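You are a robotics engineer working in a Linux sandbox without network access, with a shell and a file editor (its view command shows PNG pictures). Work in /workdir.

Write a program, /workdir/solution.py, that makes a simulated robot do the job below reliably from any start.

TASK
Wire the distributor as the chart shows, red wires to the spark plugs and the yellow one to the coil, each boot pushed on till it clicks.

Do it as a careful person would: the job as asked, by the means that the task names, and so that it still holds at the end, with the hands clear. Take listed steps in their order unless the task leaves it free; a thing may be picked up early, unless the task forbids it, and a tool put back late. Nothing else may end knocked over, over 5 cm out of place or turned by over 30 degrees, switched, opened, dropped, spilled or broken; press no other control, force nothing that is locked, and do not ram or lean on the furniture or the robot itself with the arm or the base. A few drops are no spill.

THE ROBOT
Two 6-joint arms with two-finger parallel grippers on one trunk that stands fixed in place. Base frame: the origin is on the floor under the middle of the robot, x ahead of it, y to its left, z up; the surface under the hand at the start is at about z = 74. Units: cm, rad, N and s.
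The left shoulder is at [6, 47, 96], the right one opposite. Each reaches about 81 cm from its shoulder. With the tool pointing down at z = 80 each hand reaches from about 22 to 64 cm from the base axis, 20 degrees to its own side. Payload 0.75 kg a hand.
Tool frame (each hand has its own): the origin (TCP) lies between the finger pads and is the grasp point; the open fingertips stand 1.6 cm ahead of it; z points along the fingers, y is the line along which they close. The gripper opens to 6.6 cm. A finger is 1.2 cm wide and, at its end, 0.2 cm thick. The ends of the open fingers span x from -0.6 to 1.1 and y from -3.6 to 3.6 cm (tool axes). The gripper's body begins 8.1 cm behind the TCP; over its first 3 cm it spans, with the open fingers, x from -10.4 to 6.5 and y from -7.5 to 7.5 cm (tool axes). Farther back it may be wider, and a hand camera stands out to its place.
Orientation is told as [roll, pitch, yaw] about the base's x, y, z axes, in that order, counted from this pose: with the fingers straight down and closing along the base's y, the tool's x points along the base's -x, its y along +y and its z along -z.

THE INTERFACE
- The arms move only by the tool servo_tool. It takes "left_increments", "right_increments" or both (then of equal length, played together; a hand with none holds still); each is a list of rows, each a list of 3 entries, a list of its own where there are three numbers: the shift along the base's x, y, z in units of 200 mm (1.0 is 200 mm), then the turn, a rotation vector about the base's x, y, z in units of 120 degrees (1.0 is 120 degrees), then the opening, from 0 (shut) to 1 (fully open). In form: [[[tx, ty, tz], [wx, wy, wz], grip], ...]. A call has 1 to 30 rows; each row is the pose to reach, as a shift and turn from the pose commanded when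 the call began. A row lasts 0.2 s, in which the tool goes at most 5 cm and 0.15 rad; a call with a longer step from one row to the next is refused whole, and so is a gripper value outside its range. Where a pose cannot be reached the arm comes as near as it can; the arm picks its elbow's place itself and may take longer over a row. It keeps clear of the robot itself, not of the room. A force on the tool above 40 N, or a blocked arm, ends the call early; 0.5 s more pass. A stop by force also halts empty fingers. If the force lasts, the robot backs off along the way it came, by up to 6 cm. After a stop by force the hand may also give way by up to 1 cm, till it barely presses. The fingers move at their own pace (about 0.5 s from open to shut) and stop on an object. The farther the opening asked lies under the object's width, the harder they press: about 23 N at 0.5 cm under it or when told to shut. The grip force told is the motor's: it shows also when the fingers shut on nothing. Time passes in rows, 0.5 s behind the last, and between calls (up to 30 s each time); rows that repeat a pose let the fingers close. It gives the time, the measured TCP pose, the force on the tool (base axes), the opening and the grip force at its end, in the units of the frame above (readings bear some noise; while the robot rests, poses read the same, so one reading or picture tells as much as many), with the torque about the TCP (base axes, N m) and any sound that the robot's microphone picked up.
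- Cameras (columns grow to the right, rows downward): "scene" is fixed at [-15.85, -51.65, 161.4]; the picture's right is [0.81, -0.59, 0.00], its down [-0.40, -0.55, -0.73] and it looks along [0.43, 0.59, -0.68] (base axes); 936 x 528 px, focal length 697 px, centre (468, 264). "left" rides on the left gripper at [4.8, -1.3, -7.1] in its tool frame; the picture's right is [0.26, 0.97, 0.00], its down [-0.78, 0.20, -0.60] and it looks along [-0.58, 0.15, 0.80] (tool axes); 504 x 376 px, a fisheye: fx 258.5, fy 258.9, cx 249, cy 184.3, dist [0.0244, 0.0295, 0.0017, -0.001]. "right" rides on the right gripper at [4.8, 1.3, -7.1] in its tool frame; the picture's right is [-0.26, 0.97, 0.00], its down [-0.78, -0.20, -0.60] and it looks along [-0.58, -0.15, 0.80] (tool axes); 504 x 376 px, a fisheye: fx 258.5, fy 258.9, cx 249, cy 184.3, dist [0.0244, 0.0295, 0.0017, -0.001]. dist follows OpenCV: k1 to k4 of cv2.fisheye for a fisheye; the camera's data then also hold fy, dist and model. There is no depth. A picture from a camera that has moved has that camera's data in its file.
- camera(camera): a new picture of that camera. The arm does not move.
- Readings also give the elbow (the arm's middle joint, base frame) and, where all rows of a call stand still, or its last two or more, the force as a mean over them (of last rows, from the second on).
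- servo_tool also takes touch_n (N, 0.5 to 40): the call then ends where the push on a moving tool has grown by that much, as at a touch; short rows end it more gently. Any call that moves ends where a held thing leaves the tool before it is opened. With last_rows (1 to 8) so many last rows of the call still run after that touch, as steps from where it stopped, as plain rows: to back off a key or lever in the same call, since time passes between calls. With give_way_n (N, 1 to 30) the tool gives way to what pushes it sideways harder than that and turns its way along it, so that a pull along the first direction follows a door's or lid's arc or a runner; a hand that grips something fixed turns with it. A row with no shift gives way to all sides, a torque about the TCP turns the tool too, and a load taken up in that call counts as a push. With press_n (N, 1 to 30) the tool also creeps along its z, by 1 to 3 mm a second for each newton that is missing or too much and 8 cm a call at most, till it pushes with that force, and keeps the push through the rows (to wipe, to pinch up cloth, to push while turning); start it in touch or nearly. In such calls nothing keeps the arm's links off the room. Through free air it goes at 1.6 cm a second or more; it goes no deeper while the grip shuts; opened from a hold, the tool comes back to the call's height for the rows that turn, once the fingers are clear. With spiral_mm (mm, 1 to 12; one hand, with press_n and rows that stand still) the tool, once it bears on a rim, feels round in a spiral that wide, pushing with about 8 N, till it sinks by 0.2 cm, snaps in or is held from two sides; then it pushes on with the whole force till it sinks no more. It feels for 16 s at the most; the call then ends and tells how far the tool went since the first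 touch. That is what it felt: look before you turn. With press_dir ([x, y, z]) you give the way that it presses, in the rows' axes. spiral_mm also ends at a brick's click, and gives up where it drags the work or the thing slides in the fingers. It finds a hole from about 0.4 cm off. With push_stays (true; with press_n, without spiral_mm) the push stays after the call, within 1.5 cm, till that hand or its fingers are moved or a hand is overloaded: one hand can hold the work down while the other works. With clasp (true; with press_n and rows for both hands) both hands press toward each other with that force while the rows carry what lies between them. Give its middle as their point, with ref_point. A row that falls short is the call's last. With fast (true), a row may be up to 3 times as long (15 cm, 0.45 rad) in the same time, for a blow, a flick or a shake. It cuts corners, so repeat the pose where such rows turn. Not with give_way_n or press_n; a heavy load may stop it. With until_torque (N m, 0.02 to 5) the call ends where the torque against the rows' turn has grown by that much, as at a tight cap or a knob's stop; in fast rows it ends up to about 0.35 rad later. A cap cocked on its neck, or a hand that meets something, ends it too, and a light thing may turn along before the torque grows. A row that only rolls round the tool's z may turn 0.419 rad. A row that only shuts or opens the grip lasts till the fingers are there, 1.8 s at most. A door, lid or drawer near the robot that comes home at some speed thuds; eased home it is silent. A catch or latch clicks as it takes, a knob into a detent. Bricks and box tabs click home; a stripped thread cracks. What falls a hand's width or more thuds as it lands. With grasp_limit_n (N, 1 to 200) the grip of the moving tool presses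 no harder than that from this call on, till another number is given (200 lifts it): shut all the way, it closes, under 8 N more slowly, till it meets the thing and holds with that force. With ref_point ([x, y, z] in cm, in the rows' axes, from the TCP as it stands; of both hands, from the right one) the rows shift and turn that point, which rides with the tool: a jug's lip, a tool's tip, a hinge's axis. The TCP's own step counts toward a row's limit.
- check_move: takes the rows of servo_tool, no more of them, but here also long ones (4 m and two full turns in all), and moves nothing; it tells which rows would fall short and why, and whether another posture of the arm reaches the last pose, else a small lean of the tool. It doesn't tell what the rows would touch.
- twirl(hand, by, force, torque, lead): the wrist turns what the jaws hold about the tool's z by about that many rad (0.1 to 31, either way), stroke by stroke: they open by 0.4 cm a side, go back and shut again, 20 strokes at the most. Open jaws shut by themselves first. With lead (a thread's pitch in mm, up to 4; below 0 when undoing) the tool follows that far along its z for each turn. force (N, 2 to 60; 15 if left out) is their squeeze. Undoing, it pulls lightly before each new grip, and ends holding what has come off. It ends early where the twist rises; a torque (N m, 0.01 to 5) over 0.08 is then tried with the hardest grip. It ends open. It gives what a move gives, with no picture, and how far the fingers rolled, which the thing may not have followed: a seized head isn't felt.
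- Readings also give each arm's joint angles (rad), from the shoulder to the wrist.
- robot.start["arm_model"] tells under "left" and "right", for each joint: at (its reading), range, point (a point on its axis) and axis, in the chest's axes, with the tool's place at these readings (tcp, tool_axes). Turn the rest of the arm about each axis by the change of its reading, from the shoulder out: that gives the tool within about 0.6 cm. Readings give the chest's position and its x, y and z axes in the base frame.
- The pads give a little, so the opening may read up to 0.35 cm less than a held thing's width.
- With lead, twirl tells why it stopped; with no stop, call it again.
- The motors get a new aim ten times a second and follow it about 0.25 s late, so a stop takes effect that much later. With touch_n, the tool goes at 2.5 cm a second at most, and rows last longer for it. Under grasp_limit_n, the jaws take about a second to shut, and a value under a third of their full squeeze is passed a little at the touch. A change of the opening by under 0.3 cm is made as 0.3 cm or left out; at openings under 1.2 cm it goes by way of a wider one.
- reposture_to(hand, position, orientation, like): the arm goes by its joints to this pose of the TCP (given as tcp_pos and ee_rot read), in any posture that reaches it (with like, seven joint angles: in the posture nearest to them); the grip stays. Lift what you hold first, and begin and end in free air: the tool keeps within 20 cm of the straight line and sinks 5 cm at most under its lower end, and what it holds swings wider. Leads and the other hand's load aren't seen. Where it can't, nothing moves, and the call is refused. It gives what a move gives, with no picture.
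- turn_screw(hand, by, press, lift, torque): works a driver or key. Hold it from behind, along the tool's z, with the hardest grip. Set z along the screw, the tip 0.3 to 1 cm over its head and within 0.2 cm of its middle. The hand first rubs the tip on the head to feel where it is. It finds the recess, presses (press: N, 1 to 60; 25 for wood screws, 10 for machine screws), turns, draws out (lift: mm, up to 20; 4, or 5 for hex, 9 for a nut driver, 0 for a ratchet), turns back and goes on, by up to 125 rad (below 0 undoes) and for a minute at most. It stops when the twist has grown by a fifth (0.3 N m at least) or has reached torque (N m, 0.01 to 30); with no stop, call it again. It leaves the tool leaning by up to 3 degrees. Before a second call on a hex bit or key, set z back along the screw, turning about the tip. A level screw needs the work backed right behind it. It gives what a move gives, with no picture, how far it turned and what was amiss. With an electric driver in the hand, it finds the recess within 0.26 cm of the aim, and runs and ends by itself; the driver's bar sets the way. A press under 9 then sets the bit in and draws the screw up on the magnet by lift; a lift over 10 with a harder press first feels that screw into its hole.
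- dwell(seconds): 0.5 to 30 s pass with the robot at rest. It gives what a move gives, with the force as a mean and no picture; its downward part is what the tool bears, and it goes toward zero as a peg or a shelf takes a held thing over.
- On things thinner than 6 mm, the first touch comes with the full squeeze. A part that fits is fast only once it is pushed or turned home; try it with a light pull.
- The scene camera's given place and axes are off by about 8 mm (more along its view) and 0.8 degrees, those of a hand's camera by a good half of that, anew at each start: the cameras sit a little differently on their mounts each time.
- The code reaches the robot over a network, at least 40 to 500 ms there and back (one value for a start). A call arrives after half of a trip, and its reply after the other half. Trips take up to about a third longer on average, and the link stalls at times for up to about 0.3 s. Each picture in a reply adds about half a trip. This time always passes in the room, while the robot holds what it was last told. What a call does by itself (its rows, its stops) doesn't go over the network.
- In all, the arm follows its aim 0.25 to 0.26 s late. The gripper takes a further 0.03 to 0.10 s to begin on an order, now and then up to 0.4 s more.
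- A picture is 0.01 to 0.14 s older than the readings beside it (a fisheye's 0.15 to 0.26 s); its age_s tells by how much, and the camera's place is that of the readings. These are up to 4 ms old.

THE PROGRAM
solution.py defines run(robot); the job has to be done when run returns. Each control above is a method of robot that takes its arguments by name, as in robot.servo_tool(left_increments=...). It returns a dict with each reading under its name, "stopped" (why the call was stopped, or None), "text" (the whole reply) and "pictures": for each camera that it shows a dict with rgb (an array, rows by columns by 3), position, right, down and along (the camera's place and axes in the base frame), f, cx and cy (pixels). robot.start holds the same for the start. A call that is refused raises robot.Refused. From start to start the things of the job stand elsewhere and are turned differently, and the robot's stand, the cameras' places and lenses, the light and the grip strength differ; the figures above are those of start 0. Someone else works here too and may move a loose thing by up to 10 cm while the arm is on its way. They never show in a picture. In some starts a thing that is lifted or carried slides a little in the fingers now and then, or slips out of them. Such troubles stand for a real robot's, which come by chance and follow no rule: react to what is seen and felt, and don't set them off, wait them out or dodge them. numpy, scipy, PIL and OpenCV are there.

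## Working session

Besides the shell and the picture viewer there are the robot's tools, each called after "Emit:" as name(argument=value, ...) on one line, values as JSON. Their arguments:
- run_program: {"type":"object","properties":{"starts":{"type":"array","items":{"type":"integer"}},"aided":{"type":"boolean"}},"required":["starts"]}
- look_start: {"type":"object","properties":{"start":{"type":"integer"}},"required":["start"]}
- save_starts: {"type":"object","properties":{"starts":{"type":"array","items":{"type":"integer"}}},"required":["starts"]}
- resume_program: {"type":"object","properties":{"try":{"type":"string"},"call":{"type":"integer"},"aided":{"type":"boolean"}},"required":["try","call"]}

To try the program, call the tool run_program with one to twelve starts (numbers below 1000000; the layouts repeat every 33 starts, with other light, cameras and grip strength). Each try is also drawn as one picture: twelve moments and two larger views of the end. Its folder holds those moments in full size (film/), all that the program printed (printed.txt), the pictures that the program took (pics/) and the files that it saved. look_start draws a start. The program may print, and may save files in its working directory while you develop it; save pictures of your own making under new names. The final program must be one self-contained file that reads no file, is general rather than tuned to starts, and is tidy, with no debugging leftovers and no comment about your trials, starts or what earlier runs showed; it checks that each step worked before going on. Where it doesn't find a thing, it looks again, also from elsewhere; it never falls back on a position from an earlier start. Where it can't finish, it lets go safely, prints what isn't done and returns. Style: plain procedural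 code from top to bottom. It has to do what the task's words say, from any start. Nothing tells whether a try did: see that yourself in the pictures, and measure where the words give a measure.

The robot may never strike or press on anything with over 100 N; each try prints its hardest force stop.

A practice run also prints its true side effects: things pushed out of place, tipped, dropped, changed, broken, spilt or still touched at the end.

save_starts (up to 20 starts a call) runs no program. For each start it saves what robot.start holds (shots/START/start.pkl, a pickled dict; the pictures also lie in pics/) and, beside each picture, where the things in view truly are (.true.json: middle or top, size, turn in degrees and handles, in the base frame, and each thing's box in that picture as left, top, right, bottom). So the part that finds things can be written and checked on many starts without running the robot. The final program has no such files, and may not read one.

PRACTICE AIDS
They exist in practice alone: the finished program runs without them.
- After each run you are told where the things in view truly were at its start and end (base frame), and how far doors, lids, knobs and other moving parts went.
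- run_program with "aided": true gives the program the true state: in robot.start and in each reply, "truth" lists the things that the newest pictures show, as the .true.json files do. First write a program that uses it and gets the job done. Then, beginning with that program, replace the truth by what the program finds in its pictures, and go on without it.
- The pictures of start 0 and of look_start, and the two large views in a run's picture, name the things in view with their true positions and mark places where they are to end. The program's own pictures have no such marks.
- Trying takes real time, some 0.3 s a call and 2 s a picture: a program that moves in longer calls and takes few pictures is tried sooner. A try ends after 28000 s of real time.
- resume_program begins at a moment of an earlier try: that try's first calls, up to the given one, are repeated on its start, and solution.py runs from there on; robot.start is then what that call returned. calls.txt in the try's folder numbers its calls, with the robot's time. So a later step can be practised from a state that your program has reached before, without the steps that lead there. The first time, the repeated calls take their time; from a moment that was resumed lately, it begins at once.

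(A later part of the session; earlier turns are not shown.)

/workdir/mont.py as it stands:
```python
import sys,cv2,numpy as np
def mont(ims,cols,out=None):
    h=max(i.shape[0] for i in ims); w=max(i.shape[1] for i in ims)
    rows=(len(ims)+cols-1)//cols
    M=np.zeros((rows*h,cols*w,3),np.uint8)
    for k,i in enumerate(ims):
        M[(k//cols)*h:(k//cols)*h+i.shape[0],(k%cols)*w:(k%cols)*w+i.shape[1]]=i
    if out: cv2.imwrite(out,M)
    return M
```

```bash
cd /workdir && ls && cat src/p1.py
```

```text
dev
mk.sh
mont.py
pics
runs
shots
show.py
solution.py
src
start0
v
"""Wires the distributor: four red plug wires and the yellow coil wire.

A wire is picked off the table by one boot, which is pushed onto its tower.
The other boot then hangs in the air; it is taken there and pushed onto its
spark plug or the coil.  The outline of the engine in the hand cameras
calibrates the arms and guides each boot onto its post.

Units are cm and rad.  A pose is a 4 x 4 matrix.  A boot's frame has its origin
in the mouth and z toward the cable.  The engine's frame has its origin on the
table under the distributor, x toward the plugs and y toward plug 1.
"""
import cv2
import numpy as np
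from scipy.spatial.transform import Rotation

cv2.setNumThreads(1)

# ------------------------------------------------------------------ geometry

UP = np.array([0.0, 0.0, 1.0])


def length(v):
    return np.linalg.norm(v, axis=-1)


def unit(v):
    return v / (length(v)[..., None] + 1e-12)


def wrap(angle):
    return (angle + np.pi) % (2 * np.pi) - np.pi


def heading_of(v):
    return np.arctan2(v[..., 1], v[..., 0])


def level(angle):
    return np.stack([np.cos(angle), np.sin(angle), 0 * angle], -1)


def about(axis, angle):
    """Rotation matrices about the x, y or z axis (0, 1, 2)."""
    j, k = (axis + 1) % 3, (axis + 2) % 3
    R = np.zeros(np.shape(angle) + (3, 3))
    R[..., axis, axis] = 1
    R[..., j, j] = R[..., k, k] = np.cos(angle)
    R[..., k, j] = np.sin(angle)
    R[..., j, k] = -np.sin(angle)
    return R


def pose(R, p):
    T = np.zeros(np.broadcast_shapes(np.shape(R)[:-2], np.shape(p)[:-1]) + (4, 4))
    T[..., :3, :3], T[..., :3, 3], T[..., 3, 3] = R, p, 1
    return T


def shift(v):
    return pose(np.eye(3), v)


def invert(T):
    return np.linalg.inv(T)


def place(T, points):
    return points @ np.swapaxes(T[..., :3, :3], -1, -2) + T[..., None, :3, 3]


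def nudge(v):
    """The pose for a rotation vector followed by a shift (six numbers)."""
    v = np.array(v, float)
    return pose(Rotation.from_rotvec(v[..., :3]).as_matrix(), v[..., 3:])


def nudge_of(T):
    return np.concatenate([Rotation.from_matrix(T[..., :3, :3]).as_rotvec(), T[..., :3, 3]], -1)


def boot_pose(mouth, axis):
    side = unit(np.cross(axis, [0.36, 0.48, 0.8]))
    return pose(np.stack([side, np.cross(axis, side), axis], -1), mouth)


def middle_of(boot):
    return boot[..., :3, 3] + BOOT_LENGTH / 2 * boot[..., :3, 2]


def tool_axes(heading, pitch):
    """Fingers swung from straight down toward the heading, the camera below them."""
    return about(2, np.asarray(heading)) @ about(1, np.pi - np.asarray(pitch))


# ---------------------------------------------------------------------- arms

HANDS = ("left", "right")
SIDE = {"left": 1, "right": -1}
JOINTS = [0, 1, 3, 4, 5, 6]
SENSE = {"left": np.array([-1, 1, 1, -1, 1, -1]), "right": np.ones(6)}
UPPER_ARM, FOREARM, HAND, ARM_BEND = 30.585, 30.0, 19.98, 0.1961
JOINT_LOW = np.array([-2.0, -1.6, 0.42, -2.9, 0.2, -2.95])
JOINT_HIGH = np.array([2.0, 1.16, 2.95, 2.9, 2.12, 2.95])


def forward(arm, joints):
    a = np.moveaxis(joints, -1, 0)
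    upper = about(2, a[0]) @ about(1, a[1] + ARM_BEND)
    fore = about(2, a[0]) @ about(1, a[1] + a[2])
    R = fore @ about(2, a[3]) @ about(1, a[4]) @ about(2, a[5])
    return pose(R, arm["shoulder"] + UPPER_ARM * upper[..., 2] + FOREARM * fore[..., 2] + HAND * R[..., 2])


def inverse(arm, T):
    """Joint angles with the elbow up and the wrist bent forward."""
    wrist = T[..., :3, 3] - HAND * T[..., :3, 2] - arm["shoulder"]
    out, far, azimuth = length(wrist[..., :2]), length(wrist), heading_of(wrist)
    cosine = (UPPER_ARM ** 2 + far ** 2 - FOREARM ** 2) / (2 * UPPER_ARM * far)
    upper = np.arctan2(out, wrist[..., 2]) - np.arccos(np.clip(cosine, -1, 1))
    fore = np.arctan2(out - UPPER_ARM * np.sin(upper), wrist[..., 2] - UPPER_ARM * np.cos(upper))
    W = about(1, -fore) @ about(2, -azimuth) @ T[..., :3, :3]
    return np.stack([azimuth, upper - ARM_BEND, fore - upper + ARM_BEND, heading_of(W[..., 2]),
                     np.arccos(np.clip(W[..., 2, 2], -1, 1)), np.arctan2(W[..., 2, 1], -W[..., 2, 0])], -1)


def joint_room(joints):
    return np.minimum(joints - JOINT_LOW, JOINT_HIGH - joints).min(-1)


# -------------------------------------------------------------------- shapes

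TABLE = 74.0
BOOT_LENGTH = 4.2
BOOT_PROFILE = [(0.0, 0.8), (0.12, 0.9), (2.8, 0.88), (3.5, 0.56), (BOOT_LENGTH, 0.47)]
POSTS = {
    "tower 1": (-2.6, 2.6, 10.8), "tower 2": (-2.6, -2.6, 10.8),
    "tower 3": (2.6, 2.6, 10.8), "tower 4": (2.6, -2.6, 10.8),
    "centre tower": (0.0, 0.0, 12.0), "coil": (-0.5, -12.5, 11.75),
    "plug 1": (11.18, 12.0, 9.4), "plug 2": (11.18, 4.0, 9.4),
    "plug 3": (11.18, -4.0, 9.4), "plug 4": (11.18, -12.0, 9.4),
}
# log brightness, log red/green and log blue/green of each material; then their spreads
LOOKS = {
    "none": (0, 0, 0, 9, 9, 9),
    "table": (0, 0, 0, 0.5, 0.1, 0.1),
    "wood": (-0.1, 0.27, -0.4, 0.5, 0.1, 0.17),
    "metal": (0, 0.02, -0.03, 0.6, 0.1, 0.12),
    "black": (-1.4, 0, 0, 0.45, 0.18, 0.18),
    "blue": (-0.3, -0.5, 0.5, 0.5, 0.22, 0.2),
    "white": (0.45, 0.02, -0.06, 0.35, 0.1, 0.12),
    "maroon": (-0.5, 0.65, -0.1, 0.5, 0.25, 0.13),
    "brass": (0, 0.22, -0.8, 0.6, 0.17, 0.4),
    "steel": (-0.1, 0, 0, 0.6, 0.13, 0.15),
    "rubber": (-0.3, 0.7, -0.7, 0.8, 0.7, 0.7),
}
MATERIALS = list(LOOKS)
LOOK = np.array(list(LOOKS.values()), np.float32)


def shape_of(cones, boxes=()):
    """Cones are (start, end, radius, radius, material), boxes (low, high, material)."""
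    start, end, r0, r1 = (np.array([c[k] for c in cones], float) for k in range(4))
    low, high = (np.array([b[k] for b in boxes], float).reshape(-1, 3) for k in range(2))
    return {"start": start, "axis": unit(end - start), "long": length(end - start), "r0": r0, "r1": r1,
            "low": low, "high": high,
            "material": np.array([MATERIALS.index(part[-1]) for part in [*cones, *boxes]])}


def column(x, y, profile, material):
    return [((x, y, z0), (x, y, z1), r0, r1, material) for (z0, r0), (z1, r1) in zip(profile, profile[1:])]


def peg(x, y, z0, z1, radius, material):
    return column(x, y, [(z0, radius), (z1, radius)], material)


def engine_shape():
    boxes = [((-6.15, -17.87, 0), (21.34, 17.87, 1.95), "wood"),
             ((8.37, -16.6, 1.95), (20.83, 16.6, 7.83), "metal"),
             ((14.64, -16.25, 7.83), (20.55, 16.25, 8.42), "black"),
             ((15.95, -14.72, 8.42), (19.37, 14.72, 11.9), "blue"),
             ((14.95, -14.72, 8.72), (20.37, 14.72, 10.9), "blue"),
             ((15.95, -15.72, 8.72), (19.37, 15.72, 10.9), "blue"),
             ((-4.28, -0.1, 10.04), (-2.65, 1.53, 10.06), "white")]
    cones = [((0, 5.85, 5.1), (0, 7.0, 5.1), 1.71, 1.71, "brass")]
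    for x, y in ((15.95, -14.72), (19.37, 14.72)):
        cones += [((x, -14.72, 10.9), (x, 14.72, 10.9), 1, 1, "blue"),
                  ((15.95, y, 10.9), (19.37, y, 10.9), 1, 1, "blue")]
        cones += peg(x, y, 8.72, 10.9, 1, "blue") + peg(x, -y, 8.72, 10.9, 1, "blue")
    cones += peg(17.7, 8.03, 11.9, 12.63, 1.57, "black")
    cones += column(0, 0, [(1.95, 2), (5, 2), (5.01, 3.3), (7, 4.8)], "steel")
    cones += column(0, 0, [(7, 4.95), (7.8, 4.98), (10.04, 4.62)], "maroon")
    cones += peg(-0.5, -12.5, 1.95, 9.93, 2.66, "black") + peg(-0.5, -12.5, 2.93, 4.8, 2.76, "steel")
    cones += peg(-0.5, -12.5, 9.93, 10.35, 2.46, "maroon")
    for name, (x, y, z) in POSTS.items():
        plug = name.startswith("plug")
        cones += peg(x, y, 7.83, z, 0.81, "steel") if plug else peg(x, y, 10.04, z, 0.87, "maroon")
        cones += column(x, y, [(z, 0.52), (z + 1.05, 0.52), (z + 1.48, 0.27)], "white" if plug else "maroon")
        cones += peg(x, y, z + 1.48, z + 2, 0.27, "brass")
        if plug:
            boxes.append(((9.23, y + 1.55, 7.83), (11.36, y + 3.69, 7.85), "white"))
            cones.append(((8.34, y, 4.62), (8.37, y, 4.62), 1.46, 1.46, "black"))
    return shape_of(cones, boxes)


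ENGINE = engine_shape()
BOOT = shape_of(column(0, 0, BOOT_PROFILE, "rubber"))
```

```bash
cd /workdir && cat src/p2.py && cat dev/lib.py
```

```text
def cast(shape, eye, rays):
    """Distance and material of what each ray meets first."""
    w = eye - shape["start"]
    wz, dz, dw = (w * shape["axis"]).sum(1), rays @ shape["axis"].T, rays @ w.T
    slope = (shape["r1"] - shape["r0"]) / shape["long"]
    radius, w2 = shape["r0"] + slope * wz, (w * w).sum(1)
    a, b, c = 1 - dz * dz * (1 + slope * slope), dw - dz * (wz + slope * radius), w2 - wz * wz - radius * radius
    with np.errstate(all="ignore"):
        t = (-b - np.sqrt(b * b - a * c)) / a
        z = wz + t * dz
        hits = np.where((z >= 0) & (z <= shape["long"]) & (t > 0), t, np.inf)
        for z, r in ((0, shape["r0"]), (shape["long"], shape["r1"])):
            t = (z - wz) / dz
            hits = np.where((t > 0) & (t < hits) & (w2 + 2 * t * dw + t * t - z * z < r * r), t, hits)
        t0, t1 = (shape["low"] - eye) / rays[:, None], (shape["high"] - eye) / rays[:, None]
        enter, leave = np.minimum(t0, t1).max(2), np.maximum(t0, t1).min(2)
        hits = np.c_[hits, np.where((enter < leave) & (enter > 0), enter, np.inf)]
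        far, material = hits.min(1), shape["material"][hits.argmin(1)]
        t = -eye[2] / rays[:, 2]
        ground = eye + rays * t[:, None]
    table = (shape is ENGINE) & (t > 0) & (np.abs(ground[:, 0] - 9) < 18) & (np.abs(ground[:, 1]) < 30)
    return np.where(np.isinf(far) & table, t, far), np.where(np.isinf(far), table, material)


def outline(shape, eye, spacing):
    """Points and tangents on all edges and contours, an angle of `spacing` apart."""
    points, tangents = [], []

    def spread(size, where):
        n = int(np.clip(round(size / length(where - eye) / spacing), 1, 60))
        return (np.arange(n)[:, None] + 0.5) / n

    def line(p, q):
        t = spread(length(q - p), (p + q) / 2)
        points.append(p + t * (q - p))
        tangents.append(unit(q - p) + 0 * t)

    for start, axis, long, r0, r1 in zip(*(shape[k] for k in ("start", "axis", "long", "r0", "r1"))):
        along = (eye - start) @ axis
        out = eye - start - along * axis
        e1 = unit(out)
        e2 = np.cross(axis, e1)
        c = np.clip((r0 + (r1 - r0) / long * along) / length(out), -1, 1)
        for sign in (-1, 1):
            normal = c * e1 + sign * np.sqrt(1 - c * c) * e2
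            line(start + r0 * normal, start + long * axis + r1 * normal)
        for z, r in ((0, r0), (long, r1)):
            t = 2 * np.pi * spread(2 * np.pi * r, start)
            points.append(start + z * axis + r * (np.cos(t) * e1 + np.sin(t) * e2))
            tangents.append(np.cos(t) * e2 - np.sin(t) * e1)
    for low, high in zip(shape["low"], shape["high"]):
        for k, along in enumerate(np.eye(3)):
            for corner in ((0, 0, 0), (0, 0, 1), (0, 1, 0), (0, 1, 1)):
                p = np.where(np.roll(corner, k), high, low)
                line(p, p + along * (high - low))
    return np.vstack(points), np.vstack(tangents)


# ------------------------------------------------------------------ pictures

def project(view, X):
    """Pixels of points in the camera's frame."""
    r = length(X[..., :2]) + 1e-9
    if view.get("model") == "fisheye":
        angle = np.arctan2(r, X[..., 2])
        scale = angle * np.polyval([*view["dist"][::-1], 1], np.minimum(angle, 1.5) ** 2) / r
    else:
        scale = 1 / np.maximum(X[..., 2], 1e-3)
    return X[..., :2] * scale[..., None] * [view["f"], view.get("fy", view["f"])] + [view["cx"], view["cy"]]


def sight(view, pixels):
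    """Unit rays through pixels, in the camera's frame."""
    xy = (pixels - np.array([view["cx"], view["cy"]])) / [view["f"], view.get("fy", view["f"])]
    r = length(xy)
    angle = np.arctan(r)
    if view.get("model") == "fisheye":
        angles = np.linspace(0, 1.4, 600)
        angle = np.interp(r, angles * np.polyval([*view["dist"][::-1], 1], angles ** 2), angles)
    return np.concatenate([unit(xy) * np.sin(angle)[..., None], np.cos(angle)[..., None]], -1)


def inside(view, pixels, margin=0):
    return ((pixels >= margin) & (pixels <= np.array(view["rgb"].shape[1::-1]) - 1 - margin)).all(-1)


def sample(image, pixels):
    flat = pixels.reshape(-1, pixels.shape[-2], 2).astype(np.float32)
    values = cv2.remap(image, flat, None, cv2.INTER_LINEAR, borderMode=cv2.BORDER_REPLICATE)
    return values.reshape(pixels.shape[:-1] + image.shape[2:])


def develop(picture):
    """Adds a white-balanced copy and the images that tell the materials apart."""
    view = dict(picture)
    smooth = cv2.GaussianBlur(view["rgb"].astype(np.float32), (0, 0), 0.6)
    some = smooth[::3, ::3].reshape(-1, 3)
    grey = some[(some.max(1) < 1.3 * some.min(1)) & (some.min(1) > 60) & (some.max(1) < 245)]
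    if len(grey) < 50:
        grey = np.full((1, 3), 140, np.float32)
    red, green, blue = cv2.split(smooth / np.median(grey / grey.mean(1, keepdims=True), 0) + 8)
    look = np.log(cv2.merge([(red + green + blue) / 3 / float(np.median(grey) + 8), red / green, blue / green]))
    view.update(smooth=smooth, look=look)
    view["red"] = np.log(red / np.maximum(green, blue)) + np.minimum(look[..., 2] + 0.25, 0)
    view["yellow"] = -look[..., 2] - 2 * np.maximum(np.abs(look[..., 1] - 0.15) - 0.15, 0)
    view["reported"] = pose(Rotation.from_matrix(np.transpose([view[k] for k in ("right", "down", "along")]))
                            .as_matrix(), view["position"])
    return view


def visible_edges(shape, view, T):
    """The points where materials meet, for a shape at pose T in the camera's frame."""
    eye = invert(T)[:3, 3]
    points, tangents = outline(shape, eye, (4 if shape is ENGINE else 1.5) / view["f"])
    X = place(T, points)
    pixels = project(view, X)
    along = project(view, place(T, points + 0.01 * tangents)) - pixels
    normals = unit(along[:, ::-1] * [1, -1])
    keep = np.flatnonzero((unit(X)[:, 2] > 0.3) & inside(view, pixels, 4)
                          & (length(along) * length(X) > 0.002 * view["f"]))

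    def beside(step):
        return cast(shape, eye, sight(view, pixels[keep] + step * normals[keep]) @ T[:3, :3])

    (far_a, a), (far_b, b) = beside(-0.15), beside(0.15)
    seen = (a != b) & (np.minimum(far_a, far_b) > length(X[keep]) - 0.3)
    keep, a, b = keep[seen], a[seen], b[seen]
    wide = (beside(-1.6)[1] == a) & (beside(1.6)[1] == b)
    keep, a, b = keep[wide], a[wide], b[wide]
    flip = np.where(a < b, -1, 1)[:, None]
    return points[keep], normals[keep] * flip, np.maximum(a, b), np.minimum(a, b)


def match_edges(view, edges, T, reach, colour):
    """The real edge along each normal, within `reach` pixels, and how sure it is."""
    points, normals, a, b = edges
    pixels = project(view, place(T, points))
    steps = np.arange(-reach - 2.5, reach + 2.6, 0.5)
    lines = pixels[:, None] + steps[:, None] * normals[:, None]
    if colour:
        hue = sample(view[colour], lines)
        inner, outer = hue[:, 2:-8], hue[:, 8:-2]
        fit = np.clip((inner - 0.4) / 0.3, 0, 1) * np.clip((inner - outer - 0.08) / 0.3, 0, 1)
    else:
        look = sample(view["look"], lines)
        inner, outer = look[:, 2:-8], look[:, 8:-2]

        def like(values, material):
            return np.exp(-0.12 * (((values - LOOK[material, None, :3]) / LOOK[material, None, 3:]) ** 2).sum(-1))

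        right, swapped = like(inner, a) * like(outer, b), like(inner, b) * like(outer, a)
        fit = right * right / (right + swapped + 1e-9) * np.clip(length((outer - inner) * [2, 3, 3]), 0, 1)
    values = sample(view["smooth"], lines)
    slope = length(values[:, 6:-4] - values[:, 4:-6])
    fit *= np.clip(slope / 10, 0, 1)
    fit[:, 1:-1] *= (slope[:, 1:-1] >= slope[:, :-2]) & (slope[:, 1:-1] > slope[:, 2:])
    steps = steps[5:-5]
    i, j = np.arange(len(points)), 1 + (fit * np.exp(-0.5 * (steps / reach) ** 2))[:, 1:-1].argmax(1)
    before, peak, after = slope[i, j - 1], slope[i, j], slope[i, j + 1]
    offset = steps[j] + 0.5 * np.clip(0.5 * (before - after) / np.minimum(before - 2 * peak + after, -1e-6), -0.5, 0.5)
    return pixels + offset[:, None] * normals, np.where(fit[i, j] > 0.12, fit[i, j], 0)


def edge_slopes(view, points, normals, T):
    """Pixels of the points, and how each moves along its normal when the shape is nudged."""
    pixels = project(view, place(T, points))
    moved = project(view, place(T, points[None] + 1e-3 * np.eye(3)[:, None]))
    gradient = ((moved - pixels) * normals).sum(-1).T / 1e-3
    return pixels, np.c_[np.cross(points, gradient), gradient]


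def align(shape, views, poses, prior, reaches, colour=None, start=np.zeros(6)):
    """Fits a shape to the edges in some views, given its pose in each camera's frame.

    Returns the nudge to it, that nudge's covariance, and for each view how many
    of its edge points were met and how many were looked for.
    """
    weight, change = np.linalg.inv(prior), np.array(start, float)
    edges, traced = None, None
    for reach in reaches:
        if traced is None or length((change - traced) * [10, 10, 10, 1, 1, 1]) > 0.25:
            edges, traced = [visible_edges(shape, v, T @ nudge(change)) for v, T in zip(views, poses)], change
        seen = [k for k, e in enumerate(edges) if len(e[0]) > 5]
        found = {k: match_edges(views[k], edges[k], poses[k] @ nudge(change), reach, colour) for k in seen}
        met = np.zeros(len(views), int)
        for scale in reach * np.array([0.6, 0.6, 0.3, 0.3, 0.3]):
            H, pull = weight.copy(), -weight @ change
            for k, (goals, sure) in found.items():
                points, normals = edges[k][:2]
                pixels, J = edge_slopes(views[k], place(nudge(change), points), normals, poses[k])
                miss = ((goals - pixels) * normals).sum(1)
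                w = sure / (1 + (miss / scale) ** 2) ** 2 / (3 * max(scale, 0.5) ** 2)
                H, pull = H + (J.T * w) @ J, pull + (J.T * w) @ miss
                met[k] = np.sum((sure > 0) & (np.abs(miss) < 1))
            change = nudge_of(nudge(np.linalg.solve(H, pull)) @ nudge(change))
    return change, np.linalg.inv(H), met, np.array([len(e[0]) for e in edges])


# --------------------------------------------------------------- calibration

# The unknowns: the engine's x, y, z and turn; for each arm its fixed and its wandering
# joint errors and the seat of its camera; the seat of the scene camera.
AT = {"engine": slice(0, 4), "scene": slice(40, 46),
      "left": slice(4, 10), "left drift": slice(10, 16), "left camera": slice(16, 22),
      "right": slice(22, 28), "right drift": slice(28, 34), "right camera": slice(34, 40)}
DRIFT = np.array([0.0015, 0.003, 0.003, 0.004, 0.004, 0.004])
ARM_DOUBT = np.r_[0.02, 0.02, 0.02, 0.035, 0.035, 0.035, DRIFT, 0.009, 0.009, 0.009, 0.35, 0.35, 0.55]
DOUBT = np.r_[2, 2, 0.1, 0.04, ARM_DOUBT, ARM_DOUBT, 0.016, 0.016, 0.016, 0.7, 0.7, 1.2]
SHOWY = [MATERIALS.index(name) for name in ("metal", "wood", "black", "blue", "maroon")]


def engine_pose(values):
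    return pose(about(2, values[..., 3]), values[..., :3])


def joint_error(values, hand):
    return values[..., AT[hand]] + values[..., AT[hand + " drift"]]


def camera_mount(job, hand, values):
    return job[hand]["mount"] @ nudge(values[..., AT[hand + " camera"]])


def camera_pose(job, view, values):
    name = view["camera"]
    if name == "scene":
        return view["reported"] @ nudge(values[..., AT[name]])
    return forward(job[name], view["joints"] + joint_error(values, name)) @ camera_mount(job, name, values)


def colour_agreement(view, usual, poses, blur):
    """How well the engine's colours suit the picture at poses near the usual one."""
    eye = invert(usual)[:3, 3]
    rays = unit(np.random.default_rng(0).uniform([-9, -21, 0], [24, 21, 13], (2500, 3)) - eye)
    far, material = cast(ENGINE, eye, rays)
    material[np.isin(material, [MATERIALS.index(name) for name in ("table", "white", "steel")])] = SHOWY[0]
    chosen = np.concatenate([np.flatnonzero(material == m)[:n] for m, n in zip(SHOWY, (60, 60, 20, 90, 60))])
    points = (eye + rays[chosen] * far[chosen, None]).astype(np.float32)
    like = {m: np.exp(-0.5 * (((view["look"] - LOOK[m, :3]) / LOOK[m, 3:]) ** 2).sum(-1)) for m in SHOWY}
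    total = sum(like.values()) + 1e-3
    score = 0
    for m in set(material[chosen]):
        pixels = project(view, place(poses, points[material[chosen] == m]))
        values = sample(cv2.GaussianBlur(like[m] / total, (0, 0), blur), pixels)
        score = score + np.where(inside(view, pixels), values, 0.1).sum(-1)
    return score / max(len(chosen), 1) + np.zeros(len(poses))


def grid(*axes):
    return np.stack(np.meshgrid(*axes, indexing="ij"), -1).reshape(-1, len(axes))


def search_engine(job, view):
    """Finds the engine anywhere in front of the robot by its colours."""
    best, world = np.array([38, 6, TABLE, 0]), invert(camera_pose(job, view, job["values"]))
    for reach, step, blur in (((18, 24, 0.3), (2, 2, 0.15), 4), ((2.4, 2.4, 0.12), (0.6, 0.6, 0.03), 1.5)):
        x, y, turn = (np.arange(-r, r + 1e-6, s) for r, s in zip(reach, step))
        trials = best + grid(x, y, [0], turn)
        best = trials[colour_agreement(view, world @ engine_pose(best), world @ engine_pose(trials), blur).argmax()]
    job["values"][AT["engine"]] = best


def calibrate(job, view):
    """Tracks the engine in a view and corrects the unknowns by it (a Kalman step)."""
    trials = job["values"] + np.vstack([0 * DOUBT, 1e-4 * np.eye(len(DOUBT))])
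    poses = invert(camera_pose(job, view, trials)) @ engine_pose(trials)
    T, J = poses[0], nudge_of(invert(poses[0]) @ poses[1:]).T / 1e-4
    jitter = nudge_of(invert(T) @ nudge(1e-4 * np.eye(6)) @ T).T / 1e-4 * [0.001, 0.001, 0.001, 0.03, 0.03, 0.03]
    prior = J @ job["doubt"] @ J.T + jitter @ jitter.T
    points, normals = visible_edges(ENGINE, view, T)[:2]
    if len(points) < 150:
        return False
    slopes = edge_slopes(view, points, normals, T)[1]
    blur = np.percentile(np.sqrt(((slopes @ prior) * slopes).sum(1)), 80)
    start = np.zeros(6)
    if blur > 5:
        spin = np.linspace(-2.6, 2.6, 15) * blur / view["f"]
        turned = nudge(grid(spin, spin, [0], [0], [0], [0])) @ T
        start = nudge_of(invert(T) @ turned[colour_agreement(view, T, turned, 2).argmax()])
    reaches = [r for r in (10, 8, 5) if r < 3 * blur + 2] + [3, 2]
    change, left, met, sought = align(ENGINE, [view], [T], prior, reaches, start=start)
    weight = np.linalg.inv(prior)
    note("track", view["camera"], "blur %.1f" % blur, met, sought, "chi2 %.1f" % (change @ weight @ change))  # dev
    if met[0] < max(70, (0.4 if blur > 5 else 0.2) * sought[0]) or change @ weight @ change > 100:
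        return False
    gain = job["doubt"] @ J.T @ weight
    job["values"] = job["values"] + gain @ change
    job["doubt"] = job["doubt"] - gain @ (prior - left) @ gain.T
    return True


def let_drift(job, hand, travel):
    """The wandering part of the joint errors is forgotten as the joints travel."""
    keep = np.ones(len(DOUBT))
    keep[AT[hand + " drift"]] = np.exp(-travel / 0.6 - 0.02)
    job["values"] = job["values"] * keep
    job["doubt"] = job["doubt"] * np.outer(keep, keep) + np.diag((1 - keep ** 2) * DOUBT ** 2)


def view_of(job, camera, picture):
    view = develop(picture)
    view["camera"] = camera
    if camera in HANDS:
        arm = job[camera]
        view["joints"] = inverse(arm, view["reported"] @ invert(arm["mount"]))
        let_drift(job, camera, length(view["joints"] - arm["seen at"]))
        arm["seen at"] = view["joints"]
    return view


def new_job(robot):
    start = robot.start
    job = {"robot": robot, "values": 0 * DOUBT, "doubt": np.diag(DOUBT ** 2), "seated": {}, "cables": {}}
    for hand in HANDS:
        arm = {"shoulder": np.add(start["chest position"], start["arm_model"][hand]["point"][1]),
               "joints": SENSE[hand] * np.array(start[hand + "_joint angles"])[JOINTS],
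               "lag": np.zeros(6), "grip": 1.0, "width": start[hand + "_width"]}
        arm["seen at"] = arm["joints"]
        arm["mount"] = invert(forward(arm, arm["joints"])) @ develop(start["pictures"][hand])["reported"]
        job[hand] = arm
    return job
import sys,os,glob,pickle,json,time,types
import numpy as np
np.set_printoptions(precision=2,suppress=True,linewidth=190)
sys.path.insert(0,'/workdir')
from mont import mont
QUIET=False
def note(*a):
    if not QUIET: print(*a)
for f in sorted(glob.glob('/workdir/src/p[0-9].py')): exec(compile(open(f).read(),f,'exec'))
def loadlog(run): return pickle.load(open(glob.glob(f'/workdir/runs/{run}*/log.pkl')[0],'rb'))
def startof(s): return pickle.load(open(f'/workdir/shots/{s}/start.pkl','rb'))
def fake(s): return new_job(types.SimpleNamespace(start=startof(s)))
def dots(view,uv,s=2,col=(0,255,0),crop=None,g=.8,im=None):
    if im is None: im=np.uint8(255*(cv2.resize(view['rgb'][:,:,::-1],None,fx=s,fy=s,interpolation=cv2.INTER_CUBIC)/255.)**g)
    for u in uv:
        if np.abs(u).max()<5000: cv2.circle(im,(int(((u[0]+.5)*s-.5)*16),int(((u[1]+.5)*s-.5)*16)),14,col,-1,cv2.LINE_AA,4)
    return im[max(0,crop[1])*s:crop[3]*s,max(0,crop[0])*s:crop[2]*s] if crop else im
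def trueboots(truth):
    T=truth['things'] if isinstance(truth,dict) else truth
    return [t for t in T if 'boot' in t['name']]
```

```bash
cd /workdir; cat dev/base.py; cat mk.sh; cat show.py; ls dev runs
```

```text
import numpy as np, cv2, pickle, time, os
from scipy.spatial.transform import Rotation as Rot
np.set_printoptions(precision=2, suppress=True, linewidth=170)
VERB=False
R0 = np.diag([-1., 1., -1.])
def unit(v):
    v=np.asarray(v,float); return v/np.linalg.norm(v)
def rotv(v): return Rot.from_rotvec(v).as_matrix()
def logr(R): return Rot.from_matrix(R).as_rotvec()
def pose_of(r,h):
    return np.array(r[h+'_tcp_pos'],float), Rot.from_euler('xyz',r[h+'_ee_rot']).as_matrix()@R0
def euler_of(R): return Rot.from_matrix(R@R0).as_euler('xyz').tolist()
def ori(yaw,pitch=0,roll=0):
    # pitch>0: fingers swing toward +x of the yawed frame (camera side goes down)
    return Rot.from_euler('ZYX',[yaw,-pitch,roll],degrees=True).as_matrix()@R0
class Arm:
    def __init__(s,start,h):
        m=start['arm_model'][h]; k=[0,1,3,4,5,6]
        c=np.array(start['chest position'])
        s.at=np.array(m['at'])[k]; s.rng=np.array(m['range'])[k]; s.pt=np.array(m['point'])[k]+c; s.ax=np.array(m['axis'])[k]
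        s.ax/=np.linalg.norm(s.ax,axis=1)[:,None]
        s.p=np.array(m['tcp'])+c; s.R=np.array(m['tool_axes']).T
    def fk(s,q,full=False):
        R=np.eye(3); t=np.zeros(3); P=[];A=[]
        for i in range(6):
            P.append(R@s.pt[i]+t); A.append(R@s.ax[i])
            Ri=rotv(s.ax[i]*(q[i]-s.at[i])); t=t+R@(s.pt[i]-Ri@s.pt[i]); R=R@Ri
        p=R@s.p+t; Rt=R@s.R
        return (p,Rt,np.array(P),np.array(A)) if full else (p,Rt)
    def ik(s,p,R,q0,n=60):
        q=np.array(q0,float)
        for i in range(n):
            pp,RR,P,A=s.fk(q,True)
            e=np.r_[p-pp,20*logr(R@RR.T)]
            if np.linalg.norm(e)<1e-2: break
            J=np.vstack([np.cross(A,pp-P).T,20*A.T])
            dq=np.linalg.solve(J.T@J+1.0*np.eye(6),J.T@e)
            q=np.clip(q+dq*min(1,.4/np.abs(dq).max()),s.rng[:,0],s.rng[:,1])
        return q,np.linalg.norm(e)
class Dev:
    def __init__(s,robot):
        s.rb=robot; s.r=robot.start; s.grip={h:(1.0 if s.r[h+'_width']>6 else 0.0) for h in('left','right')}; s.log=[]; s.n=0
        s.truth=robot.start.get('truth')
    def pose(s,h): return pose_of(s.r,h)
    def q(s,h): return np.array(s.r[h+'_joint angles'])[[0,1,3,4,5,6]]
    def keep(s,r,tag):
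        if 'left_tcp_pos' in r: s.r=r
        if 'truth' in r: s.truth=r['truth']
        s.log.append((tag,r)); return r
    def save(s):
        pickle.dump(s.log,open('log.pkl','wb'))
    def cam(s,c,tag=''):
        r=s.rb.camera(camera=c); r=dict(r); r['state']={k:v for k,v in s.r.items() if k not in('pictures','state','truth')}
        s.keep(r,'cam:'+c+':'+tag); return r
    def rel(s,h,dp=(0,0,0),dr=(0,0,0),grip=None,step=3.,astep=.12,hold=1,**kw):
        dp=np.array(dp,float); dr=np.array(dr,float)
        if grip is not None: s.grip[h]=grip
        n=int(max(1,np.ceil(np.linalg.norm(dp)/step),np.ceil(np.linalg.norm(dr)/astep)))
        done=0
        while done<n:
            m=min(n-done,30-hold)
            rows=[[(dp*i/n/20).tolist(),(dr*i/n/(2*np.pi/3)).tolist(),s.grip[h]] for i in range(1,m+1)]
            done+=m
            if done==n: rows+=[rows[-1]]*hold
            r=s.keep(s.rb.servo_tool(**{h+'_increments':rows},**kw),'servo')
            if r['stopped']: print('STOP',r['stopped']); break
        return r
    def go(s,h,p,R=None,it=1,**kw):
        for i in range(it):
            p0,Rc=s.pose(h)
            r=s.rel(h,np.array(p)-p0,logr((Rc if R is None else R)@Rc.T),**kw)
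            p1,R1=s.pose(h)
            if VERB: print(h,'go',np.array(p,float),'err',p1-p,'ang',np.degrees(logr(R1@(Rc if R is None else R).T)),'F',r[h+'_contact_force'],'w',r[h+'_width'],'t',r['t'])
            if r['stopped']: break
        return r
    def boots(s):
        T=s.truth['things'] if isinstance(s.truth,dict) else s.truth
        return [t for t in T if 'boot' in t['name']]
def bootaxis(t):
    a=np.radians(t['yaw']+90); b=np.radians(t['tilt'])
    return a,b
def near(D,p,name='boot'):
    B=D.boots(); return min(B,key=lambda t:np.linalg.norm(np.array(t['centre'])-p))
def fmt(t): return '%s y%d t%d'%(t['centre'],t['yaw'],t['tilt'])
def moved(D,base):
    return [fmt(t) for t in D.boots() if min(np.linalg.norm(np.array(t['centre'])-b['centre']) for b in base)>.5]
#!/bin/bash
cat dev/base.py "$@" > solution.py
import sys,glob,os,cv2
from mont import *
# show.py run out cols scale ids...
run=sys.argv[1]; out=sys.argv[2]; cols=int(sys.argv[3]); sc=float(sys.argv[4])
d=glob.glob(f'runs/{run}*')[0]
fs=[]
for a in sys.argv[5:]:
    fs+=sorted(glob.glob(f'{d}/pics/*{a}*.png'))
ims=[]
for f in fs:
    im=cv2.imread(f); im=cv2.resize(im,None,fx=sc,fy=sc,interpolation=cv2.INTER_CUBIC if sc>1 else cv2.INTER_AREA)
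    cv2.putText(im,os.path.basename(f)[:-4],(5,18),0,.55,(0,255,255),1); ims.append(im)
mont(ims,cols,f'v/{out}.png')
dev:
ba.pkl
ba.py
base.py
cal0.pkl
camlib.py
e1.py
e2.py
e3.py
e4.py
e5.py
e6.py
e7.py
fitdims.py
kin.py
lay.pkl
lib.py
model.py
ov.py
par.json
rt0.pkl
t1.py
t10.py
t2.py
t3.py
t4.py
t5.py
t6.py
t7.py
t8.py
t9.py
v0.pkl
views.pkl

runs:
003_start0
004_start0
005_start0
006_start0
007_start0
008_start0
009_start0
010_start0
010_start3
011_start0
```

```bash
cd /workdir && cat dev/t7.py; cat dev/t9.py; cat dev/e7.py; cat dev/e6.py; cat dev/kin.py
```

```text
from lib import *
job=fake(0); st=job['robot'].start
v=view_of(job,'scene',st['pictures']['scene']); t=time.time(); search_engine(job,v); print(job['values'][:4],time.time()-t); calibrate(job,v); print(job['values'][:4])
out=[]
for run in('004','009','008'):
  for tag,r in loadlog(run):
    if not tag.startswith('cam'): continue
    c=tag.split(':')[1]
    if c=='right' and abs(r['state']['right_joint angles'][3]-.309)<.01: continue
    t=time.time(); v=view_of(job,c,r['pictures'][c]); ok=calibrate(job,v); print('   ',run,ok,job['values'][:4],'%.2f'%(time.time()-t))
    v['pose']=camera_pose(job,v,job['values']); v['truth']=r['truth']; v['run']=run; v['E']=engine_pose(job['values'])
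    out.append({k:x for k,x in v.items() if k not in('smooth','look','red','yellow')})
for k in AT: print(k,job['values'][AT[k]]*(1 if k=='engine' else [57.3]*6 if 'cam' not in k and k!='scene' else [57.3]*3+[1]*3),np.sqrt(np.diag(job['doubt']))[AT[k]])
pickle.dump(out,open('v0.pkl','wb'))
from lib import *
from scipy.optimize import least_squares
V=pickle.load(open('v0.pkl','rb')); V=[v for v in V if v['run']!='004' and v['camera']!='scene']
def truepose(v):
    T1=place(v['E'],np.array([POSTS['tower 1']]))[0]; off=T1+[0,0,2.1]-[28.9,17.6,86.9]
    B=[t for t in trueboots(v['truth']) if t['centre'][2]>85]
    if not B: return None
    t=B[0]; return np.array(t['centre'])+off,t
prior=np.diag(np.array([.2,.2,.001,.6,.6,.6])**2)
ims=[];fits=[]
for i,v0 in enumerate(V):
    v=develop(v0); tp=truepose(v)
    if tp is None: continue
    c,t=tp; B=boot_pose(c-2.1*UP,UP); T=invert(v['pose'])@B
    ch,left,met,s=align(BOOT,[v],[T],prior,[8,6,4,3,2,2],'red'); F=B@nudge(ch); u=F[:3,2]
    print(v['run'],v['camera'],middle_of(F)-c,'tilt %.0f toward %.0f'%(np.degrees(np.arccos(u[2])),np.degrees(heading_of(u))),t['tilt'],t['yaw'],met,s,np.sqrt(np.diag(left))[[0,1,3,4,5]])
    if t['tilt']<4: fits.append((v,T@nudge(ch)))
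    if i in(0,4,12,13,15,20,35,38):
        T=T@nudge(ch); e=visible_edges(BOOT,v,T); uv=project(v,place(T,e[0])); m=uv.mean(0).astype(int); g,w=match_edges(v,e,T,2,'red')
        im=dots(v,uv,4); ims.append(dots(v,g[w>0],4,(255,255,0),(m[0]-55,m[1]-85,m[0]+55,m[1]+85),im=im))
mont(ims,4,'../v/a.png')
def run(robot):
    log=[]; h='right'; p=np.array([46,-36,80.]); R=ori(55,40)
    r=robot.reposture_to(hand=h,position=(p+[0,0,10]).tolist(),orientation=euler_of(R)); p=p+[0,0,10]
    def mv(a):
        nonlocal p,R
        p1,R1=fk(h,a); n=int(np.ceil(np.linalg.norm(p1-p)/2))
        r=robot.servo_tool(right_increments=[[((p1-p)/20*k/n).tolist(),(logr(R1@R.T)/(2*np.pi/3)*k/n).tolist(),0] for k in range(1,n+1)]); p,R=p1,R1; log.append((h,a.copy(),r)); print(r['right_tcp_pos'],r['right_contact_force'],r['stopped']); return r
    for z in(78,76.5,76,75.5,75,74.5,74,73.5,73,72.5):
        r=mv(ik(h,np.array([46,-36,z]),R))
        if r['right_contact_force'][2]>20: break
    a0=ik(h,p,R)
    for j,s in((0,.012),(2,.012),(3,.025),(4,.02),(1,.015),(5,.03)):
        for k in(1,2,0,-1,-2,0): mv(a0+k*s*np.eye(6)[j]*.6)
    mv(ik(h,p+[0,0,8],R))
    pickle.dump(log,open('log.pkl','wb'))
def run(robot):
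    log=[]
    for h,p,R in(('left',np.array([30,25,97.]),ori(0,55)),('right',np.array([40,-5,97.]),ori(20,40))):
        t=time.time(); r=robot.reposture_to(hand=h,position=p.tolist(),orientation=euler_of(R)); print(r['text'],time.time()-t)
        a=ik(h,p,R); print(a,SIGN[h]*np.array(r[h+'_joint angles'])[[0,1,3,4,5,6]]); log.append((h,a.copy(),r))
        rng=np.random.default_rng(1)
        steps=[np.ones(6)*s for s in [.004]*7+[-.004]*12+[.004]*8]+[rng.normal(0,.01,6) for i in range(25)]
        for s in steps:
            a=a+s; p1,R1=fk(h,a); row=[((p1-p)/20).tolist(),(logr(R1@R.T)/(2*np.pi/3)).tolist(),1]
            r=robot.servo_tool(**{h+'_increments':[row]}); p,R=p1,R1; log.append((h,a.copy(),r))
        for i in range(3):
            r=robot.dwell(seconds=1); log.append((h,a.copy(),r))
        r=robot.servo_tool(**{h+'_increments':[[[0,0,.25],[0,0,0],1],[[0,0,.5],[0,0,0],1]]})
    print(r['text'])
    pickle.dump(log,open('log.pkl','wb'))
SIGN={'left':np.array([-1,1,1,-1,1,-1]),'right':np.ones(6)}
SH={'left':np.array([6,47,96.]),'right':np.array([6,-47,96.])}
L1,L2,L3,BEND=30.585,30.,19.98,.1961
def fk(h,a):
    R=Rot.from_euler('ZY',[a[0],a[1]+a[2]]).as_matrix(); U=Rot.from_euler('ZY',[a[0],a[1]+BEND]).as_matrix()
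    T=R@Rot.from_euler('ZYZ',a[3:]).as_matrix()
    return SH[h]+L1*U[:,2]+L2*R[:,2]+L3*T[:,2],T
def ik(h,p,R):
    w=p-L3*R[:,2]-SH[h]; a0=np.arctan2(w[1],w[0]); r=np.hypot(w[0],w[1]); d=np.linalg.norm(w)
    u=np.arctan2(r,w[2])-np.arccos((L1*L1+d*d-L2*L2)/(2*L1*d)); f=np.arctan2(r-L1*np.sin(u),w[2]-L1*np.cos(u))
    W=Rot.from_euler('ZY',[a0,f]).as_matrix().T@R
    return np.r_[a0,u-BEND,f-u+BEND,Rot.from_matrix(W).as_euler('ZYZ')]
```

View /workdir/start0/pics/000_scene.png

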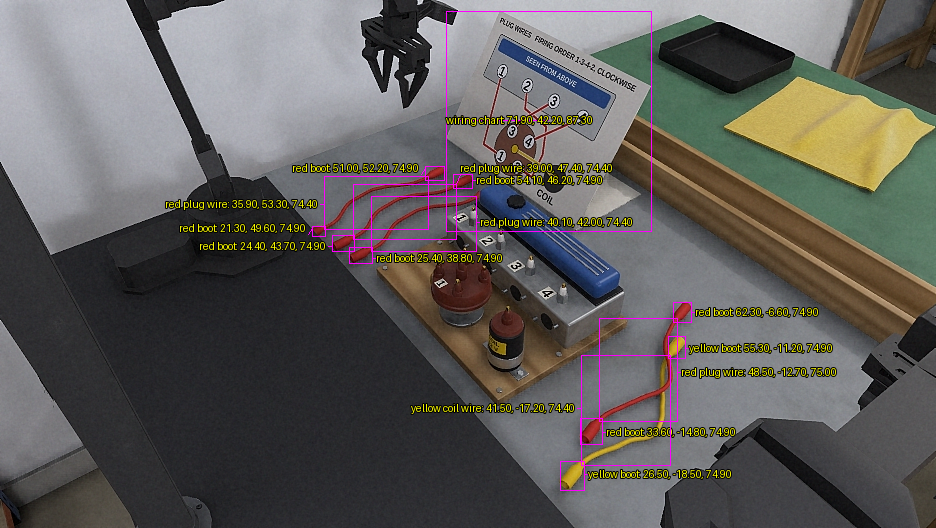

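```bash
cd /workdir && cat mont.py && python -c "
from mont import *
import cv2,glob
ims=[cv2.imread(glob.glob(f'shots/{s}/pics/*{c}.png')[0]) for s in (3,12) for c in ('left','right')]
mont(ims,2,'v/a.png')
import pickle,numpy as np
L=pickle.load(open('dev/lay.pkl','rb')); print(type(L), L[0] if not isinstance(L,dict) else list(L.items())[0])
"
```

```text
import sys,cv2,numpy as np
def mont(ims,cols,out=None):
    h=max(i.shape[0] for i in ims); w=max(i.shape[1] for i in ims)
    rows=(len(ims)+cols-1)//cols
    M=np.zeros((rows*h,cols*w,3),np.uint8)
    for k,i in enumerate(ims):
        M[(k//cols)*h:(k//cols)*h+i.shape[0],(k%cols)*w:(k%cols)*w+i.shape[1]]=i
    if out: cv2.imwrite(out,M)
    return M
<class 'dict'> (0, (array([ 3.04000000e+01,  1.40000000e+01, -1.11022302e-16]), [('r', [25.4, 38.8], -87.0), ('r', [55.1, 40.3], -87.0), ('r', [24.4, 43.7], -85.0), ('r', [54.1, 46.2], -85.0), ('r', [21.3, 49.6], -85.0), ('r', [51.0, 52.2], -85.0), ('r', [33.6, -14.8], -74.0), ('r', [62.3, -6.6], -75.0), ('y', [26.5, -18.5], -76.0), ('y', [55.3, -11.2], -76.0)]))
```

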